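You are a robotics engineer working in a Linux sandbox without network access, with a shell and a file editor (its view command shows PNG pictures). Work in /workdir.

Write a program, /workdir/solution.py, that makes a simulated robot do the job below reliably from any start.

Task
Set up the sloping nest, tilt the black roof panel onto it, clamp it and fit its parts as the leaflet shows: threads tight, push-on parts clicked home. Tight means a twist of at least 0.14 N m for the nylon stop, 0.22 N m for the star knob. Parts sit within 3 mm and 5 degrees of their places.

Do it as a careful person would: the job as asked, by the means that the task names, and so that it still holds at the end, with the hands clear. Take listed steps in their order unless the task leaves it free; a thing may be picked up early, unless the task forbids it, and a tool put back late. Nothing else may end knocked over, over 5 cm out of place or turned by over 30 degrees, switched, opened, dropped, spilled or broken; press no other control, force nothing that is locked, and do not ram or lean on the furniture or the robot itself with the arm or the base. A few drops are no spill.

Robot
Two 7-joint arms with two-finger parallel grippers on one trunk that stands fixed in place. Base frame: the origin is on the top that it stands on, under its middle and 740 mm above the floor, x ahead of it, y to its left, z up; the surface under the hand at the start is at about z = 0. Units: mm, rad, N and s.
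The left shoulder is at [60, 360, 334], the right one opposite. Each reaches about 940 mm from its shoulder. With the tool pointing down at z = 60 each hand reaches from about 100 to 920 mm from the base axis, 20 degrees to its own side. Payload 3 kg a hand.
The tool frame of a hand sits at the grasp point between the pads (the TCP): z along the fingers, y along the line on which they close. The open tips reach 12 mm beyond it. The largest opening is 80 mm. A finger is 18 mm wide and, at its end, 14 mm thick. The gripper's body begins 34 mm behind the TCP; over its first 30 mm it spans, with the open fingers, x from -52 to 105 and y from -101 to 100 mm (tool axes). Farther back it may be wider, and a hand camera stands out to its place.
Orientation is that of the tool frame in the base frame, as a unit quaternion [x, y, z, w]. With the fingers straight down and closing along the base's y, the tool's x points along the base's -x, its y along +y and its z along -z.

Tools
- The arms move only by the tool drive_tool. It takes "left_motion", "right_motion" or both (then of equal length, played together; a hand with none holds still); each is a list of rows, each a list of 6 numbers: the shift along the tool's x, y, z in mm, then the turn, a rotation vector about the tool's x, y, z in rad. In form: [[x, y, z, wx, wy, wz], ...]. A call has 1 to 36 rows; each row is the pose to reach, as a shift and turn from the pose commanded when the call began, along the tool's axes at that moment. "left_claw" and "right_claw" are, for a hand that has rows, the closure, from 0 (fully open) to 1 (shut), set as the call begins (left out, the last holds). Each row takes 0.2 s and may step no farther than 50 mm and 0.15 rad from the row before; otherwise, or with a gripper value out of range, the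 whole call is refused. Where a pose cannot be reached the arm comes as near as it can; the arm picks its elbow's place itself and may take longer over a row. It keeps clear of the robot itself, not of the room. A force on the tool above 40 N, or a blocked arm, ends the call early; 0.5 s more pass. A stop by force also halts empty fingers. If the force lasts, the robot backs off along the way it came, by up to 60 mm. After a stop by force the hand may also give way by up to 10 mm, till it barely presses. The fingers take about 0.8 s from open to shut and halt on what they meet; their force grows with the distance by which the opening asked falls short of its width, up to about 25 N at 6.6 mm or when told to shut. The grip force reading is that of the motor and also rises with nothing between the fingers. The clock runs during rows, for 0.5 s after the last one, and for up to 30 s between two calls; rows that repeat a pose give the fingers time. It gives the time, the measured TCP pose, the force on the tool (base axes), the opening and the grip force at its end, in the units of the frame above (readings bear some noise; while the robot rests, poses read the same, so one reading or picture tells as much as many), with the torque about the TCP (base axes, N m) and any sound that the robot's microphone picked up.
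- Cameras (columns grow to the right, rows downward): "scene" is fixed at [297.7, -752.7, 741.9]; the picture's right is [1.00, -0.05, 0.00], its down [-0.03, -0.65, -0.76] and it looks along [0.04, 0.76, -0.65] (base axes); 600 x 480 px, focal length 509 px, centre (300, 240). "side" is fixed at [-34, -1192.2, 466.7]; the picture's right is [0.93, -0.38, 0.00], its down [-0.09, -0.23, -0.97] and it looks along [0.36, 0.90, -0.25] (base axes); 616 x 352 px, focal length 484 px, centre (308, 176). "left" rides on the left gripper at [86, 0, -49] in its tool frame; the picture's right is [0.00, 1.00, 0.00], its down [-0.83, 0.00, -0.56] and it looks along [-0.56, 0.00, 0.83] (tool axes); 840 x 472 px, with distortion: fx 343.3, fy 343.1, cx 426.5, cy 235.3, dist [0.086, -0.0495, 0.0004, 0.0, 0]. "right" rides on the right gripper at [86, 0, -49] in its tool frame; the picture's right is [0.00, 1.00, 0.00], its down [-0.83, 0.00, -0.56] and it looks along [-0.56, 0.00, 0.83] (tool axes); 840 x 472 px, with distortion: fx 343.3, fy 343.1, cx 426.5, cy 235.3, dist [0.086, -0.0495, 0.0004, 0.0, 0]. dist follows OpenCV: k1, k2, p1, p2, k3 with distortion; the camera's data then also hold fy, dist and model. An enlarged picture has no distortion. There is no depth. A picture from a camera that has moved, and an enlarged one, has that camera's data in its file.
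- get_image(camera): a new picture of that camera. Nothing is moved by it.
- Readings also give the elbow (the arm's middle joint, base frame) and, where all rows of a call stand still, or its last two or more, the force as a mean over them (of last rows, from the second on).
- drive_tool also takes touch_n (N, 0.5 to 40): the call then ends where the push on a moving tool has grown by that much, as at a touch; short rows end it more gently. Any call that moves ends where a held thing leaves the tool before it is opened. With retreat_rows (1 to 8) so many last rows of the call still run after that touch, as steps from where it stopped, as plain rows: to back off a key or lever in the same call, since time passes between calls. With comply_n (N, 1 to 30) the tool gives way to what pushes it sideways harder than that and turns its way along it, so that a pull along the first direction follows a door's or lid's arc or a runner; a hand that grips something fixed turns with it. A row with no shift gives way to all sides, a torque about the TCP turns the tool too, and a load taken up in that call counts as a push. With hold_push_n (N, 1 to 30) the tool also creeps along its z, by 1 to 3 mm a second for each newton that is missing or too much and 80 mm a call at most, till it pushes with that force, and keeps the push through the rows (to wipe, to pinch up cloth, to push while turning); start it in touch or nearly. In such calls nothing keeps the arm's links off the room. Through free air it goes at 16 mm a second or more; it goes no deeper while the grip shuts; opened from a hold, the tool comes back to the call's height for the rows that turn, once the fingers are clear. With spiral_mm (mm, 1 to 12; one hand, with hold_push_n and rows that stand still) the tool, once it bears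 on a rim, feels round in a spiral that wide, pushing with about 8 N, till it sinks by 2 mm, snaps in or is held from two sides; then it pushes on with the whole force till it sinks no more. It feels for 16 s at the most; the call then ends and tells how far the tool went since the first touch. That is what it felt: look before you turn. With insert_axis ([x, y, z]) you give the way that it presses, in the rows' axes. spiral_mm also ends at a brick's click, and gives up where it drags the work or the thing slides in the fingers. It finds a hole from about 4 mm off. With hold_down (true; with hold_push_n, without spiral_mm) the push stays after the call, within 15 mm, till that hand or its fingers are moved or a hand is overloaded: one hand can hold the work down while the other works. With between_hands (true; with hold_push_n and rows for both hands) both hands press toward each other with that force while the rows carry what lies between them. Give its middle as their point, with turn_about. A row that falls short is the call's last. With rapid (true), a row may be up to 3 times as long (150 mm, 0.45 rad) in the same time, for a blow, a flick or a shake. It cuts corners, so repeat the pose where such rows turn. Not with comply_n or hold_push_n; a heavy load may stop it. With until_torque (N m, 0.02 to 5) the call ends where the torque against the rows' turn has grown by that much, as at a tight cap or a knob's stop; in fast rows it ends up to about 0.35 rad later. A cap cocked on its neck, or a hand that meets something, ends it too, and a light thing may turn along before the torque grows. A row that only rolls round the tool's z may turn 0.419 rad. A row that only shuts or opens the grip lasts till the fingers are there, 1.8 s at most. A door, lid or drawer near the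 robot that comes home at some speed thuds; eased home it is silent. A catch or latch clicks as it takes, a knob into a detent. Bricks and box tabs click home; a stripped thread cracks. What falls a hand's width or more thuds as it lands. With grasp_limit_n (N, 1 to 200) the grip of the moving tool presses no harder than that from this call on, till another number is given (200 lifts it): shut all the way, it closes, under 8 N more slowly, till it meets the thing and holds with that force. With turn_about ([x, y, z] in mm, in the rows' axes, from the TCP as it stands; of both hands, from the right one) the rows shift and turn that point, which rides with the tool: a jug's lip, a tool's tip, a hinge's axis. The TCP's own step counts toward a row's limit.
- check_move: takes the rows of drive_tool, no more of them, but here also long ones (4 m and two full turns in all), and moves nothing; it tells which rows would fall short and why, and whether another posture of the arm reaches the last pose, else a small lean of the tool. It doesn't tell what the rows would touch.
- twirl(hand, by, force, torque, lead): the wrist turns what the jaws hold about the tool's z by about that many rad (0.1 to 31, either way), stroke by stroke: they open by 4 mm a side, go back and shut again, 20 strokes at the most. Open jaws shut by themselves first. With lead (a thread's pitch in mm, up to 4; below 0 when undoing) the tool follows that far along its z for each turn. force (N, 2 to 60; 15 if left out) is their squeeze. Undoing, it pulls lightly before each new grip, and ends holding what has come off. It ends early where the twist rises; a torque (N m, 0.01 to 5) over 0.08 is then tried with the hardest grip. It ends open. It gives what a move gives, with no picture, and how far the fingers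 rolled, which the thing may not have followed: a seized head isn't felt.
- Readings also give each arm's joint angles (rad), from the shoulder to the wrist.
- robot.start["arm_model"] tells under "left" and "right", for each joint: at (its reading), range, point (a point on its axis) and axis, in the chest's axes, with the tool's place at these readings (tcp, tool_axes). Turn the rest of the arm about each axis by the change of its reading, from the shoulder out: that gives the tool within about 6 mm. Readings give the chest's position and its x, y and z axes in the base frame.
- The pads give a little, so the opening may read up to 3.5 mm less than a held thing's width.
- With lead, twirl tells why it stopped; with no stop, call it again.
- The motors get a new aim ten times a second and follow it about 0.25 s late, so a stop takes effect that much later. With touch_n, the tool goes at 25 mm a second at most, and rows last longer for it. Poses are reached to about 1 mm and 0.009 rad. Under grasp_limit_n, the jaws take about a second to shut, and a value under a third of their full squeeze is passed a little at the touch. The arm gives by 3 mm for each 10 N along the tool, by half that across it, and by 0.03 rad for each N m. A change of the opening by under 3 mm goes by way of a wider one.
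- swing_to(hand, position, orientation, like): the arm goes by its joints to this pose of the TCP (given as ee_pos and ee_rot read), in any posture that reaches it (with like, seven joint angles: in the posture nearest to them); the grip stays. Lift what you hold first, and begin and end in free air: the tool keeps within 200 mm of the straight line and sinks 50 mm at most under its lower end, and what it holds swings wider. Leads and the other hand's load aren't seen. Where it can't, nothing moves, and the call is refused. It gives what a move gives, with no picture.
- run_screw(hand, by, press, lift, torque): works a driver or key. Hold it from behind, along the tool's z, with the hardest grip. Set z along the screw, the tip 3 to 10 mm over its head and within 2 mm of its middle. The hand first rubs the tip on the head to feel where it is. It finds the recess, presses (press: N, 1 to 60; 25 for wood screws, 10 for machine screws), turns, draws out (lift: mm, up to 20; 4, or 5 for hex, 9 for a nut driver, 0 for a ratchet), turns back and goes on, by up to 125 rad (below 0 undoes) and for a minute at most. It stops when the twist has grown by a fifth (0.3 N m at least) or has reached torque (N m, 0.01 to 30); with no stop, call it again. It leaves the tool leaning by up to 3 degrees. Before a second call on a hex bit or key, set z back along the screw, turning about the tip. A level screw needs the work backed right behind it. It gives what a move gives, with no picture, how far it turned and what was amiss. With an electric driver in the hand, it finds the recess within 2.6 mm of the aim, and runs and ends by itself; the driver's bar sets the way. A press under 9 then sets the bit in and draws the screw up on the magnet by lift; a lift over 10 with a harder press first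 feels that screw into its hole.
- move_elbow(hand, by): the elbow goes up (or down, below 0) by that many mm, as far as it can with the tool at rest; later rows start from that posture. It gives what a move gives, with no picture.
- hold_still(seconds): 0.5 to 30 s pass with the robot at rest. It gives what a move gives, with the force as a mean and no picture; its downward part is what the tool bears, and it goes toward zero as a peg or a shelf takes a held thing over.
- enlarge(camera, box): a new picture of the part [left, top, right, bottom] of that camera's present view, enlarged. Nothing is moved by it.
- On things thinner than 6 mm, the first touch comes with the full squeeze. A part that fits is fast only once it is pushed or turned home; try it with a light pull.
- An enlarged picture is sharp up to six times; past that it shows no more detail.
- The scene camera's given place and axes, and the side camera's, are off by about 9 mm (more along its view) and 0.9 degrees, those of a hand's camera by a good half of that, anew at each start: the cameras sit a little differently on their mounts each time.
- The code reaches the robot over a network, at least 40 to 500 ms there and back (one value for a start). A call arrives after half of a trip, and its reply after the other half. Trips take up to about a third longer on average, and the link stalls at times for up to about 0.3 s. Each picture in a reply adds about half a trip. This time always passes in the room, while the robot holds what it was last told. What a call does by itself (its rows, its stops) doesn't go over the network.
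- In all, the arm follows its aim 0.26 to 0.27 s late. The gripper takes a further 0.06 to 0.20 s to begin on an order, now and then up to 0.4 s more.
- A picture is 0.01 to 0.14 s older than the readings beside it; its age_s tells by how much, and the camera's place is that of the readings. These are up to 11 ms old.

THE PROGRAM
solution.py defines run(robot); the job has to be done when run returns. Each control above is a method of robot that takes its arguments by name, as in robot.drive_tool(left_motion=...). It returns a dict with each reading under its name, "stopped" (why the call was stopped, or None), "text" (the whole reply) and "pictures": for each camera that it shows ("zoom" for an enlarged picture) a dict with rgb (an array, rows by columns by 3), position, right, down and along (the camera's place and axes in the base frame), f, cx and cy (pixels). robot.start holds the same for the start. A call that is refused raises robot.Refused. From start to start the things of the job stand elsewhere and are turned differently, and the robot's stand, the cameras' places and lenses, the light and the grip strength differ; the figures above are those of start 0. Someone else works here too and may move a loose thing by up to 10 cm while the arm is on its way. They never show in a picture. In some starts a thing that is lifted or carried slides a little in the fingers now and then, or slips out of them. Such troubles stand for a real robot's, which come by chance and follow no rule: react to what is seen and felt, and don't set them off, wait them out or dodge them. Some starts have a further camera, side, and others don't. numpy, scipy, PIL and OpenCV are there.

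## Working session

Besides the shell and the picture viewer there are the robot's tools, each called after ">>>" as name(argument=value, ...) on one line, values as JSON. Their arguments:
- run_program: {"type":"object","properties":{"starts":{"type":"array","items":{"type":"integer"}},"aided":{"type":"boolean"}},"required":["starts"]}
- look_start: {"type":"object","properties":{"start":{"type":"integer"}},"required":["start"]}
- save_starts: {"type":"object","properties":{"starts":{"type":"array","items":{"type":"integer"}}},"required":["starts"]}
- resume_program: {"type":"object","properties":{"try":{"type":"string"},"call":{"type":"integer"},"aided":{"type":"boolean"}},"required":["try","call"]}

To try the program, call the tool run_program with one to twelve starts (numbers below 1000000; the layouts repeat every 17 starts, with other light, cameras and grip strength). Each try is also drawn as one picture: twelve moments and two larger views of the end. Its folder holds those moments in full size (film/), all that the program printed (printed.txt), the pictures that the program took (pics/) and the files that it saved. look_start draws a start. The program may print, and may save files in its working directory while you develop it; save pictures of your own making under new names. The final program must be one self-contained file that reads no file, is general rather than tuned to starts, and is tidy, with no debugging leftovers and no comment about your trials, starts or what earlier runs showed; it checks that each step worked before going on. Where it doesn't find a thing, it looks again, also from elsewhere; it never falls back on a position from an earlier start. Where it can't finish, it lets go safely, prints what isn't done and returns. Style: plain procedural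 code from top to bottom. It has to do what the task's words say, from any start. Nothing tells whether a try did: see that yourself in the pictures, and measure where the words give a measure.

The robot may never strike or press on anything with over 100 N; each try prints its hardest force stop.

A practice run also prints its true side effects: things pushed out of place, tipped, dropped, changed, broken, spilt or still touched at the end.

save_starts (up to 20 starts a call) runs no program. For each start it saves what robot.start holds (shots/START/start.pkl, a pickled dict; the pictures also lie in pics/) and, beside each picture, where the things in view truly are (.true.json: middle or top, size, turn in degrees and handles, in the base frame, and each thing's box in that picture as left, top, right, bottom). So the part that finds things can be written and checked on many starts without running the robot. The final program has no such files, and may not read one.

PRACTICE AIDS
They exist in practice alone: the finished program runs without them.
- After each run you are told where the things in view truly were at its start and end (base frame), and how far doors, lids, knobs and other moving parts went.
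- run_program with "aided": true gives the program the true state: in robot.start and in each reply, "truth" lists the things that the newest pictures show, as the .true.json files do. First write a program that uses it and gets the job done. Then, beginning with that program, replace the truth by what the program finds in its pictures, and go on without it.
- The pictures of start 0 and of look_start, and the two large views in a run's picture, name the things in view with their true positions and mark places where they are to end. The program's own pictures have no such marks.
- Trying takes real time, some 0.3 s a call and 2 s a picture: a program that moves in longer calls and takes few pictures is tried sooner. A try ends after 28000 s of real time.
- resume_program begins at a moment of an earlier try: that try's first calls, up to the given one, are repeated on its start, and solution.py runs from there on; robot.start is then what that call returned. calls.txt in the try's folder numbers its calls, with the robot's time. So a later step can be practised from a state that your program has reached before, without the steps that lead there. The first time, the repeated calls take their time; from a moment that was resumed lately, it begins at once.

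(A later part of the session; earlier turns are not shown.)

```bash
cd /workdir && ls src && wc -l src/*.py && cat src/1_head.py src/2_shapes.py
```

```text
1_head.py
2_shapes.py
3_motion.py
4_vision.py
5_parts.py
6_grasps.py
7_handling.py
8_init.py
debug.py
t_all.py
t_survey.py
t_x.py
   64 src/1_head.py
  174 src/2_shapes.py
  302 src/3_motion.py
  269 src/4_vision.py
  177 src/5_parts.py
  204 src/6_grasps.py
  245 src/7_handling.py
   12 src/8_init.py
   48 src/debug.py
   12 src/t_all.py
    8 src/t_survey.py
   20 src/t_x.py
 1535 total
"""Builds the sunroof module in the order of its leaflet.

Everything is located by fitting its known shape to the edges in the hand cameras' pictures.
Poses are 4 x 4 matrices in the base frame; lengths are in mm and angles in degrees unless noted.
"""
from itertools import product

import cv2
import numpy as np
from numpy.linalg import inv, norm
from scipy.optimize import least_squares
from scipy.spatial.transform import Rotation

HANDS = ("left", "right")
job = {}  # the robot, its newest readings and what is known about the bench


# ---------------------------------------------------------------- poses

def unit(v):
    return v / np.maximum(norm(v, axis=-1, keepdims=True), 1e-9)


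def frame(axes, origin):
    pose = np.eye(4)
    pose[:3, :3], pose[:3, 3] = axes, origin
    return pose


def shift(x, y, z):
    return frame(np.eye(3), (x, y, z))


def turn(axis, degrees):
    return frame(Rotation.from_euler(axis, degrees, degrees=True).as_matrix(), 0)


def from_row(row):
    """The pose for a shift and a rotation vector (rad)."""
    return frame(Rotation.from_rotvec(row[3:]).as_matrix(), row[:3])


def to_row(pose):
    return np.r_[pose[:3, 3], Rotation.from_matrix(pose[:3, :3]).as_rotvec()]


def moved(pose, points):
    return np.asarray(points, float) @ pose[:3, :3].T + pose[:3, 3]


def apart(a, b):
    """Distance and angle between two poses."""
    row = to_row(inv(a) @ b)
    return norm(row[:3]), np.degrees(norm(row[3:]))


def lean(a, b):
    """Angle between the z axes of two poses."""
    return np.degrees(np.arccos(np.clip(a[:3, 2] @ b[:3, 2], -1, 1)))


DOWN = turn("y", 180)


# ---------------------------------------------------------------- shapes

def solid(rings, spacing=3.0, foot=True, weight=1.0):
    """A convex body through stacked anticlockwise rings: samples on its edges, and its faces."""
    rings = np.array(rings, float)
    onward = np.roll(rings, -1, 1)
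    walls = unit(np.cross(onward[:-1] - rings[:-1], rings[1:] - rings[:-1]))
    lid = np.tile(unit(rings[-1].mean(0) - rings[0].mean(0)), (1, rings.shape[1], 1))
    faces = np.concatenate([-lid, walls, lid])
    first = 0 if foot else 1
    tails = np.concatenate([rings[first:], rings[:-1]]).reshape(-1, 3)
    edges = np.concatenate([onward[first:], rings[1:]]).reshape(-1, 3) - tails
    face_a = np.concatenate([faces[first:-1], walls]).reshape(-1, 3)
    face_b = np.concatenate([faces[first + 1:], np.roll(walls, 1, 1)]).reshape(-1, 3)
    length = norm(edges, axis=1)
    count = np.ceil(length / spacing).astype(int)
    i = np.repeat(np.arange(len(tails)), count)
    share = np.concatenate([(np.arange(n) + 0.5) / n for n in count])[:, None]
    normals = np.concatenate([walls.reshape(-1, 3), -lid[0, :1], lid[0, :1]])
    anchors = np.concatenate([rings[:-1].reshape(-1, 3), rings[0, :1], rings[-1, :1]])
    return dict(point=tails[i] + share * edges[i], way=unit(edges)[i], face_a=face_a[i], face_b=face_b[i],
                weight=weight * (length / count / spacing)[i], corners=rings.reshape(-1, 3),
                normals=normals, offsets=(normals * anchors).sum(1))


def block(x0, x1, y0, y1, z0, z1, **options):
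    (x0, x1), (y0, y1) = sorted((x0, x1)), sorted((y0, y1))
    return solid([[(x0, y0, z), (x1, y0, z), (x1, y1, z), (x0, y1, z)] for z in (z0, z1)], **options)


def lathe(profile, x=0, y=0, sides=24, lobes=0.0, pose=np.eye(4), **options):
    """A turned body from (radius, height) pairs; lobes makes it a six-pointed star."""
    a = np.arange(sides) * 2 * np.pi / sides
    wave = lobes * np.cos(6 * a)
    return solid([moved(pose, np.c_[x + (r + wave) * np.cos(a), y + (r + wave) * np.sin(a), np.full(sides, z)])
                  for r, z in profile], **options)


def circle(radius, z, x=0, y=0):
    """The rim of a hole or inlay, in an upper face or, at z = 0, in the underside."""
    return lathe([(radius, z), (radius, z + 0.1)], x, y, foot=False, pose=np.eye(4) if z else DOWN)


def pin(x, y, radius, z0, z1):
    return lathe([(radius, z0), (radius, z1 - 1.2), (radius - 1, z1)], x, y, 12, foot=False, weight=0.4)


def shape(*solids):
    whole = {key: np.concatenate([s[key] for s in solids]) for key in ("point", "way", "face_a", "face_b", "weight")}
    whole["sharp"] = (whole["face_a"] * whole["face_b"]).sum(1) < 0.8
    whole["cloud"] = whole["point"][np.unique(np.round(whole["point"] / 4), axis=0, return_index=True)[1]]
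    whole["middle"] = (whole["point"].min(0) + whole["point"].max(0)) / 2
    whole["inner"] = 0.7 * whole["cloud"] + 0.3 * whole["middle"]
    whole["solids"] = solids
    return whole


def outside(body, points):
    """How far points are outside a convex body; below 0 inside it."""
    return (points @ body["normals"].T - body["offsets"]).max(1)


def nest_shape():
    """x runs up the slope, y to the left and z off the plate, from midway between the pad pins."""
    solids = [block(-133.8, 124.6, -204, 204, -10, 0, spacing=8, foot=False),
              block(-128.2, -111.8, -42.7, 42.7, 0, 0.3, foot=False)]
    for s in (-1, 1):
        for x in (-60, 60):
            solids += [lathe([(11.8, 0), (11.8, 5.3)], x, s * 110, 6, foot=False), pin(x, s * 110, 4, 5.3, 16)]
        solids += [lathe([(12, 0), (12, 5.2)], -117.7, s * 70), pin(-117.7, s * 70, 4, 5.2, 15.5),
                   block(-13.7, 13.7, s * 162, s * 202.6, 0, 35.1),
                   pin(0, s * 176, 4, 35.1, 60.1), pin(0, s * 194, 2.5, 35.1, 43.7)]
    return shape(*solids)


def panel_shape():
    """Axes as the panel lies on the nest, from the middle of its underside."""
    solids = [block(-105, 105, -160, 160, 0, 4, spacing=8, weight=0),
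              block(-89.4, -74.7, -30.4, 30.4, 4, 4.4, foot=False), block(-52, -14, -30, 30, 4, 6, foot=False),
              block(22, 72, -56, 58, 4, 6, foot=False), pin(47, 36, 5, 6, 16.6), pin(47, 16, 2.5, 6, 13.4)]
    for s in (-1, 1):
        solids += [block(-105, 105, s * 152.3, s * 160, 0, 6, spacing=8),
                   block(s * 97.3, s * 105, -152.3, 152.3, 0, 6, spacing=8),
                   block(-90, 90, s * 98.2, s * 100.2, 4, 21, spacing=6, foot=False, weight=0.5),
                   block(-90, 90, s * 119.8, s * 121.8, 4, 21, spacing=6, foot=False, weight=0.5),
                   block(-19, 72, s * 91, s * 95, 4, 9, weight=0),
                   lathe([(9, 4), (9, 6)], -72, s * 66, foot=False),
                   pin(-72, s * 66, 4, 6, 16), pin(-74, s * 110, 3, 6, 16), pin(-33, s * 17, 3, 6, 15)]
    return shape(*solids)


NEST = nest_shape()
NEST_RISE = shift(0, 0, 112.4) @ turn("y", -30)  # from the nest's footprint to its plate
PANEL = panel_shape()
BEARER_HEIGHT = 35

# From the nest's footprint: the bench, the wall behind it, the leaflet on its stand and the nest's foot.
BENCH = block(-2000, 2000, -2000, 2000, -500, 0, spacing=4000)
WALL = block(390, 900, -2000, 2000, 0, 2000, spacing=4000)
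LEAFLET = solid([[(x, y, z) for x, z in ((165, 0), (165, 112), (345, 395), (600, 395), (600, 0))]
                 for y in (-235, 235)], spacing=12)
NEST_FOOT = shape(block(-108, 122, -190, 190, 0, 12, spacing=6), block(90, 100, -165, 165, 0, 150, spacing=6))

# The foot of the robot's post, and the columns of its two arms.
POST = shape(lathe([(48, 0), (48, 40)], spacing=6), block(-60, 60, -28, 28, 88, 112, spacing=6))
TRUNK = [*POST["solids"], *[block(-95, 85, y - 95, y + 95, 0, 25, spacing=20) for y in (-360, 360)],
         *[lathe([(72, 0), (58, 400)], 60, y, 12, spacing=20) for y in (-360, 360)]]

# Balls (x, y, z, radius) round the post and the columns, which the robot will not enter.
KEPT_FREE = np.array([(4 - 0.31 * z, 0, z, 52) for z in range(0, 700, 50)]
                     + [(60, y, z, r) for y in (-360, 360) for z, r in ((30, 99), (85, 99), (135, 99), (230, 72))])
SELF_MARGIN = 14  # how near the robot lets its moving links come to each other

# Tool frame: the gripper's body, wrist and its nose, counterweight, camera and camera boom as x, y and z ranges.
HAND_BODY = [(-20, 20, -102, 102, -108, -34), (-44, 44, -30, 30, -165, -104), (-27, 27, -88, 88, -158, -104),
             (-52, -20, -18, 18, -92, -54), (66, 105, -17, 17, -94, -56), (20, 70, -8, 8, -104, -74)]

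ROUND = range(0, 360, 15)
BENCH_COLOUR = (-52, 25, 0.08, 0.3, 0)

# A part's origin is where its underside meets its place; the fingers close along its x.
#   colour: hue and its spread, least and most saturation (against the nest's grey), least lightness
#   grip: the y at which the fingers hold it, and the heights that they may choose from, best first
#   alike: the turns about z that leave it the same
#   entry: how far above its place it first meets anything
#   snaps, torque: whether it clicks home, and the twist (N m) that tightens its thread
KINDS = {
    "rest pad": dict(
        shape=shape(lathe([(14, 0), (14, 20), (12.2, 22)]), circle(4.6, 0)),
        colour=(-26, 11, 0.35, 3, 0), grip=(0, (16, 24)), alike=ROUND, entry=11, snaps=True),
    "nylon stop": dict(
        shape=shape(lathe([(12, 0), (12, 48.8), (9.2, 52)]), circle(4.6, 0)),
        colour=(-55, 70, 0.02, 0.24, 0.85), grip=(0, (26, 38, 51)), alike=ROUND, entry=11, torque=0.2),
    "clamp bar": dict(
        shape=shape(block(-11, 11, -20, 26, 0, 14), block(-11, 11, -28, -20, 0, 14), circle(4.8, 14),
                    circle(3.3, 14, y=18), circle(5.4, 0), circle(3.9, 0, y=18)),
        colour=(-84, 14, 0.3, 3, 0), grip=(-1, (15, 19)), alike=(0,), entry=26),
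    "star knob": dict(
        shape=shape(lathe([(9.2, 0), (9.2, 17)]), circle(6, 29.2), circle(4.6, 0),
                    lathe([(15.9, 17), (15.9, 27.6), (14.4, 29.1)], sides=48, lobes=-1.5)),
        colour=(-3, 12, 0.3, 3, 0), grip=(0, (25, 31)), alike=range(0, 360, 60), entry=12, torque=0.3),
    "rail buffer": dict(
        shape=shape(lathe([(8, 0), (8, 32), (6, 34)]), circle(3.6, 0)),
        colour=(-144, 25, 0.3, 3, 0), grip=(0, (30, 36)), alike=ROUND, entry=16, snaps=True),
    "rail slider": dict(
        shape=shape(block(-8, 8, -22, 22, 0, 14.2), block(-6, 6, -11.6, 11.6, 14.2, 36, foot=False)),
        colour=(-55, 70, 0.02, 0.24, 0.85), grip=(0, (31, 38)), alike=(0, 180), entry=16),
    "drain spout": dict(
        shape=shape(lathe([(9.5, 0), (9.5, 16)]), lathe([(6.2, 16), (6.2, 21)]), lathe([(7.5, 21), (6.1, 27)]),
                    lathe([(7.5, 27), (5.9, 34)]), circle(4.2, 34), circle(4.6, 0)),
        colour=(125, 35, 0.15, 3, 0), grip=(0, (15.5, 20.5)), alike=ROUND, entry=11, snaps=True),
    "motor": dict(
        shape=shape(block(-22, 22, -28, 20, 0, 27.8), lathe([(15.3, 27.8), (15.3, 32.2)]),
                    lathe([(16, 28), (16, 82), (14, 84)], pose=shift(0, 0, 16) @ turn("x", 90), foot=False),
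                    lathe([(6, 84), (6, 88)], pose=shift(0, 0, 16) @ turn("x", 90), foot=False),
                    circle(5.6, 0), circle(3.4, 0, y=-20)),
        colour=(0, 180, 0, 0.13, 0), grip=(-16, (17, 27)), alike=(0,), entry=12, snaps=True),
    "control box": dict(
        shape=shape(block(-17, 17, -28, 28, 0, 22), circle(3.6, 0, y=-17), circle(3.6, 0, y=17),
                    *[block(-13, 13, y - 1, y + 1, 22, 22.6, foot=False, weight=0.3) for y in range(-21, 22, 6)]),
        colour=(-58, 35, 0.08, 0.35, 0), grip=(0, (16, 24)), alike=(0, 180), entry=10, snaps=True),
}

# The leaflet's steps on the nest and on the panel: each part with its place there.
NEST_STEPS = ([("rest pad", shift(x, y, 5.8)) for x in (60, -60) for y in (110, -110)]
              + [("nylon stop", shift(-117.7, y, 5.8)) for y in (70, -70)])
CLAMP_STEPS = ([("clamp bar", turn("z", side) @ shift(0, 176, 35.1)) for side in (0, 180)]
               + [("star knob", shift(0, y, 49.1)) for y in (176, -176)])
PANEL_STEPS = ([("rail buffer", shift(-74, y, 6)) for y in (110, -110)]
               + [("rail slider", shift(-43.4, y, 6) @ turn("z", 90)) for y in (110, -110)]
               + [("drain spout", shift(-72, y, 6)) for y in (66, -66)]
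               + [("motor", shift(47, 36, 6)), ("control box", shift(-33, 0, 6))])
```

```bash
cd /workdir && cat src/3_motion.py
```

```text
# ---------------------------------------------------------------- the arms

def command(name, **arguments):
    """Runs one of the robot's controls and keeps its readings and what was heard."""
    reply = getattr(job["robot"], name)(**arguments)
    job["readings"] = reply
    job["heard"] += [line for line in reply["text"].splitlines() if line.startswith("heard")]
    return reply


def tool(hand):
    readings = job["readings"]
    return frame(Rotation.from_quat(readings[hand + "_ee_rot"]).as_matrix(), readings[hand + "_ee_pos"])


def joints(hand):
    return np.array(job["readings"][hand + "_joint angles"])


def opening(hand):
    return job["readings"][hand + "_width"]


def other(hand):
    return HANDS[hand == "left"]


def read_arm(start, hand):
    model, chest = start["arm_model"][hand], np.array(start["chest position"])
    axes = Rotation.from_matrix(np.transpose(model["tool_axes"])).as_matrix()
    return dict(at=np.array(model["at"]), low=np.array(model["range"])[:, 0], high=np.array(model["range"])[:, 1],
                point=chest + model["point"], axis=unit(np.array(model["axis"])),
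                tool=frame(axes, chest + model["tcp"]))


def forward(hand, postures):
    """Tool poses, and a point and the axis of every joint, for rows of joint angles."""
    arm = job["arm"][hand]
    postures = np.atleast_2d(postures)
    chain = np.tile(np.eye(4), (len(postures), 1, 1))
    link, points, axes = chain.copy(), [], []
    for point, axis, angles in zip(arm["point"], arm["axis"], (postures - arm["at"]).T):
        points.append(chain[:, :3, :3] @ point + chain[:, :3, 3])
        axes.append(chain[:, :3, :3] @ axis)
        link[:, :3, :3] = Rotation.from_rotvec(np.outer(angles, axis)).as_matrix()
        link[:, :3, 3] = point - link[:, :3, :3] @ point
        chain = chain @ link
    return chain @ arm["tool"], np.stack(points, 1), np.stack(axes, 1)


def solve(hand, goals, seeds):
    """Joint angles for tool poses, and how far (rad) each posture is from a limit; -1 if out of reach."""
    low, high = job["arm"][hand]["low"], job["arm"][hand]["high"]
    goals, seeds, postures = np.array(goals), np.array(seeds, float), np.array(seeds, float)
    for pull in [0.15] * 30 + [0] * 10:
        poses, points, axes = forward(hand, postures)
        twist = Rotation.from_matrix(goals[:, :3, :3] @ poses[:, :3, :3].transpose(0, 2, 1)).as_rotvec()
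        error = np.c_[(goals - poses)[:, :3, 3] / 300, twist]
        effect = np.concatenate([np.cross(axes, poses[:, None, :3, 3] - points) / 300, axes], 2)
        jacobian = effect.transpose(0, 2, 1)
        off_middle = (2 * postures - low - high) / (high - low)
        wish = -pull * (off_middle ** 5 * (1, 1, 1, 1, 1, 1, 0) + (postures - seeds) * (0, 0, 1, 0, 0, 0, 0))[..., None]
        change = effect @ inv(jacobian @ effect + 0.002 * np.eye(6)) @ (error[..., None] - jacobian @ wish) + wish
        postures += change[..., 0] / np.maximum(1, np.abs(change).max(1) / 0.4)
        postures[:, :6] = np.clip(postures[:, :6], low[:6], high[:6])
        postures[:, 6] -= 2 * np.pi * np.round((postures[:, 6] - (low[6] + high[6]) / 2) / (2 * np.pi))
    slack = np.minimum(postures - low, high - postures)
    slack[:, 3] = np.minimum(slack[:, 3], postures[:, 3] - 0.55)  # the elbow is straight before its limit
    return postures, np.where(norm(error, axis=1) < 0.004, slack.min(1), -1)


def postures_for(hand, goals, manner=(0, 0)):
    """Postures for tool poses and their slack; manner gives the twist (rad) of the upper arm and of the forearm."""
    arm, goals = job["arm"][hand], np.array(goals)
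    towards = goals[:, :3, 3] - arm["point"][0]
    flipped = abs(manner[1]) > 2
    seeds = np.tile([0, 0.5 * flipped, manner[0], 2.1 + 0.6 * flipped, manner[1], 1.2 - 1.2 * flipped, 0], (len(goals), 1))
    seeds[:, 0] = np.arctan2(towards[:, 1], towards[:, 0]) * arm["axis"][0, 2] - manner[0]
    return solve(hand, goals, seeds)


def parked(hand, wrists):
    """Resting postures with the forearm out to the side and the shoulder's narrow face to the other wrist."""
    arm = job["arm"][hand]
    towards = np.atleast_2d(wrists)[:, :2] - arm["point"][0, :2]
    facing = np.clip(np.arctan2(towards[:, 1], towards[:, 0]) * arm["axis"][0, 2], -1.1, 1.1)
    facing[norm(towards, axis=1) > 300] = 0.5
    return [0.15, -0.5, -1.4, 1.9, 0, 1.0, -0.8] + np.outer(facing, (1, 0, -1, 0, 0, 0, 0))


# ---------------------------------------------------------------- keeping clear

def wrist_of(poses):
    return poses[..., :3, 3] - 215 * poses[..., :3, 2]


def arm_balls(hand, postures):
    """Balls that cover an arm's moving links: centres and radii. The first six are the shoulder and upper arm."""
    poses, points, axes = forward(hand, postures)
    shoulder, elbow, wrist = points[:, 1], points[:, 3], points[:, 5]
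    balls = [(shoulder + s * axes[:, 1], 58) for s in (-75, 0, 75)]
    balls += [(shoulder + t * (points[:, 2] - shoulder), 60) for t in (0.3, 0.55, 0.8)]
    balls += [(elbow + s * axes[:, 3], 60) for s in (-50, 50)]
    balls += [(wrist - along * unit(wrist - elbow), 62) for along in (300, 230, 160)]
    balls += [(wrist - along * unit(wrist - elbow) + s * axes[:, 5], 48) for along, s in ((80, 70), (0, 80), (0, 0))]
    balls += [(wrist_of(poses) + ahead * poses[:, :3, 2], 46) for ahead in (0, 35, 70)]
    return np.stack([centre for centre, _ in balls], 1), np.array([radius for _, radius in balls])


def finger_boxes(width):
    sections = ((9, 0, 14, -6, 12), (10, 8, 20, -15, -6), (11, 9, 26, -34, -15))
    return [(-x, x, *sorted((s * (width / 2 + y0), s * (width / 2 + y1))), z0, z1)
            for x, y0, y1, z0, z1 in sections for s in (-1, 1)]


def surroundings(ignored=None):
    """What a hand has to keep off: a cloud of points, and the large bodies with their poses."""
    footprint = job["nest"] @ inv(NEST_RISE)
    slabs = [(BENCH, footprint), (WALL, footprint), (LEAFLET, footprint), (NEST["solids"][0], job["nest"])]
    clouds = [moved(job["nest"], NEST["cloud"]), moved(footprint, NEST_FOOT["cloud"]),
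              moved(footprint, LEAFLET["point"]), POST["cloud"]]
    if job["panel"] is not None:
        slabs.append((PANEL["solids"][0], job["panel"]))
        clouds.append(moved(job["panel"], PANEL["cloud"]))
    clouds += [moved(part["pose"], KINDS[part["kind"]]["shape"]["cloud"])
               for part in job["loose"] + job["fitted"] if part is not ignored]
    return np.concatenate(clouds), [(slab, inv(pose)) for slab, pose in slabs]


def box_gaps(boxes, points):
    """Distances from boxes, given as x, y and z ranges, to points."""
    boxes = np.array(boxes, float)[:, None]
    return norm(np.maximum(np.maximum(boxes[..., 0::2] - points, points - boxes[..., 1::2]), 0), axis=2)


def hand_gap(pose, width, around, load=None, tips=1.0):
    """The least gap from a hand and its load to the surroundings; gaps at the fingertips count tips times."""
    cloud, slabs = around
    boxes = np.array(finger_boxes(width) + HAND_BODY + ([] if load is None else [load]), float)
    corners = moved(pose, boxes[:, [(x, y, z) for x in (0, 1) for y in (2, 3) for z in (4, 5)]].reshape(-1, 3))
    points = moved(inv(pose), cloud)
    gaps = box_gaps(boxes, points[(np.abs(points - (25, 0, -55)) < (110, 125, 125)).all(1)]).min(1, initial=99)
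    for slab, into_slab in slabs:
        gaps = np.minimum(gaps, outside(slab, moved(into_slab, corners)).reshape(-1, 8).min(1))
    to_trunk = box_gaps(boxes, moved(inv(pose), KEPT_FREE[:, :3])) - KEPT_FREE[:, 3]
    return min(tips * gaps[:2].min(), gaps[2:].min(), to_trunk.min())


def arm_gaps(hand, postures, others, around):
    """For each posture, the least gap from the arm to the robot and the large bodies, and from its hand to the arms."""
    centres, radii = arm_balls(hand, postures)
    links = np.broadcast_to(arm_balls(other(hand), others)[0], centres.shape)
    rest = np.concatenate([links, np.tile(KEPT_FREE[:, :3], (len(centres), 1, 1))], 1)
    rest_radii = np.r_[radii + SELF_MARGIN, KEPT_FREE[:, 3]]
    gaps = (norm(centres[:, 6:, None] - rest[:, None], axis=3) - radii[6:, None] - rest_radii).min((1, 2))
    for slab, into_slab in around[1]:
        above = outside(slab, moved(into_slab, centres[:, 6:].reshape(-1, 3)))
        gaps = np.minimum(gaps, (above.reshape(len(centres), -1) - radii[6:]).min(1))
    for i, pose in enumerate(forward(hand, postures)[0]):
        arms = moved(inv(pose), np.concatenate([centres[i, :6], links[i]]))
        to_arms = box_gaps(finger_boxes(60) + HAND_BODY, arms) - np.r_[radii[:6], radii] - SELF_MARGIN
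        gaps[i] = min(gaps[i], to_arms.min())
    return gaps


def clearance(hand, postures, around, load=None):
    """For each posture of an arm, the least gap to anything."""
    return np.minimum(arm_gaps(hand, postures, joints(other(hand)), around),
                      [hand_gap(pose, opening(hand), around, load) for pose in forward(hand, postures)[0]])


def raised(hand, posture):
    """A posture with the tool higher up and at a comfortable distance from the shoulder."""
    pose, shoulder = forward(hand, posture)[0][0], job["arm"][hand]["point"][0]
    out = (pose[:3, 3] - shoulder) * (1, 1, 0)
    goal = shift(*unit(out)[:2] * (np.clip(norm(out), 350, 680) - norm(out)), max(0, 300 - pose[2, 3])) @ pose
    return np.r_[solve(hand, [goal], [posture])[0][0, :6], posture[6]]


def plan_route(hand, goal, load):
    """Postures that lead an arm to a goal clear of everything, or None; it grows a tree of routes from either end."""
    arm, ends, around = job["arm"][hand], np.array([joints(hand), goal]), surroundings()
    tight = np.minimum(clearance(hand, ends, around, load), 40)
    above = np.array([raised(hand, end) for end in ends])

    def clear(a, b):
        passed = np.linspace(a, b, int(np.abs(a - b).max() / 0.04) + 3)
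        away = np.abs(passed[:, None] - ends)[..., :6].max(2)
        wanted = np.minimum(22, (tight - 0.3 * np.abs(tight) - 1 + 20 * away).min(1))
        return all((clearance(hand, passed[some], around, load) >= wanted[some]).all()
                   for some in (slice(1, None, 5), slice(None)))

    def nearest(routes, posture):
        return min(routes, key=lambda route: norm((route[-1] - posture) * (1, 1, 1, 1, 0.6, 0.6, 0.4)))

    trees = [[[ends[0]]], [[ends[1]]]]
    for attempt in range(600):
        side = attempt % 2
        aim = above[side] if attempt else ends[0]
        if attempt > 2:
            aim = job["dice"].dirichlet([0.4] * 4) @ np.r_[ends, above]
            aim += job["dice"].normal(size=7) * job["dice"].uniform(0.1, 0.9)
        route = nearest(trees[side], aim)
        step = np.clip(aim, arm["low"] + 0.06, arm["high"] - 0.06) - route[-1]
        route = route + [route[-1] + step / max(1, np.abs(step).max() / (0.4 if attempt > 2 else 2))]
        if clear(*route[-2:]):
            trees[side].append(route)
            onward = nearest(trees[1 - side], route[-1])
            if clear(route[-1], onward[-1]):
                stops, path = [ends[0]], (onward + route[::-1] if side else route + onward[::-1])[1:]
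                while path:
                    far = next(i for i in reversed(range(len(path))) if i == 0 or clear(stops[-1], path[i]))
                    stops, path = stops + [path[far]], path[far + 1:]
                return stops[1:]
    return None


# ---------------------------------------------------------------- moving

def rows_through(hand, path):
    return {hand + "_motion": [to_row(inv(tool(hand)) @ pose).tolist() for pose in path]}


def line_to(hand, goal, pace):
    """Poses on the straight way from the tool to a goal, at most pace mm apart."""
    row = to_row(inv(tool(hand)) @ goal)
    count = int(np.clip(np.ceil(max(norm(row[:3]), 330 * norm(row[3:])) / pace), 1, 36))
    return [tool(hand) @ from_row(row * (i + 1) / count) for i in range(count)]


def drive(hand, goal, pace=30, **options):
    """Drives the tool straight to a pose; tells whether it went all the way without a stop."""
    return not command("drive_tool", **rows_through(hand, line_to(hand, goal, pace)), **options)["stopped"]


def can_reach(hand, goal):
    return "fall short" not in job["robot"].check_move(**rows_through(hand, line_to(hand, goal, 15)))["text"]


def reach(hand, goal, within=0.7, pace=20, **options):
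    """Drives to a pose and trims off what error is left; tells whether the tool got there."""
    for _ in range(5):
        distance, angle = apart(tool(hand), goal)
        if (distance < within and angle < max(0.6, within / 2)) or not drive(hand, goal, pace, **options):
            break
    return apart(tool(hand), goal)[0] < within + 1.5


def stay(hand, rows=1, **options):
    return command("drive_tool", **{hand + "_motion": [[0.0] * 6] * rows}, **options)


def set_fingers(hand, width):
    return stay(hand, **{hand + "_claw": float(np.clip(1 - width / 80, 0, 1))})


def swing(hand, posture):
    """Moves an arm evenly in all joints to a posture; tells whether it got there."""
    if np.abs(posture - joints(hand))[:6].max() > 1.3 and not swing(hand, (posture + joints(hand)) / 2):
        return False
    goal = forward(hand, posture)[0][0]
    try:
        command("swing_to", hand=hand, position=goal[:3, 3].tolist(), like=posture.tolist(),
                orientation=Rotation.from_matrix(goal[:3, :3]).as_quat().tolist())
    except job["robot"].Refused:
        count = int(np.abs(posture - joints(hand)).sum() / 0.055) + 2
        path = forward(hand, np.linspace(joints(hand), posture, count))[0]
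        for first in range(1, count, 36):
            if (apart(tool(hand), path[first - 1])[0] > 8
                    or command("drive_tool", **rows_through(hand, path[first:first + 36]))["stopped"]):
                break
    distance, angle = apart(tool(hand), goal)
    return distance < 10 and angle < 3


def holding(hand):
    return opening(hand) > 6 and job["readings"][hand + "_grip_force"] > 8


def travel(hand, posture, load=None):
    """Takes an arm to a posture, clear of everything; tells whether it got there, and with its load."""
    for _ in range(2):
        route = plan_route(hand, posture, load)
        if route and all(swing(hand, stop) and (load is None or holding(hand)) for stop in route):
            return True
        if load is not None and not holding(hand):
            break
    return False


def make_room(hand, pose):
    """Parks the other arm where it is least in the way of this hand at a pose."""
    posture = parked(other(hand), wrist_of(pose))[0]
    if np.abs(joints(other(hand)) - posture).max() > 0.2 and not travel(other(hand), posture):
        raise RuntimeError(f"the {other(hand)} arm could not be moved aside")


def effort(hand, point):
    """How far a point is from a hand and from its shoulder, for choosing between the hands."""
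    return 0.3 * norm(tool(hand)[:3, 3] - point) + max(450, norm((job["arm"][hand]["point"][0] - point)[:2]))
```

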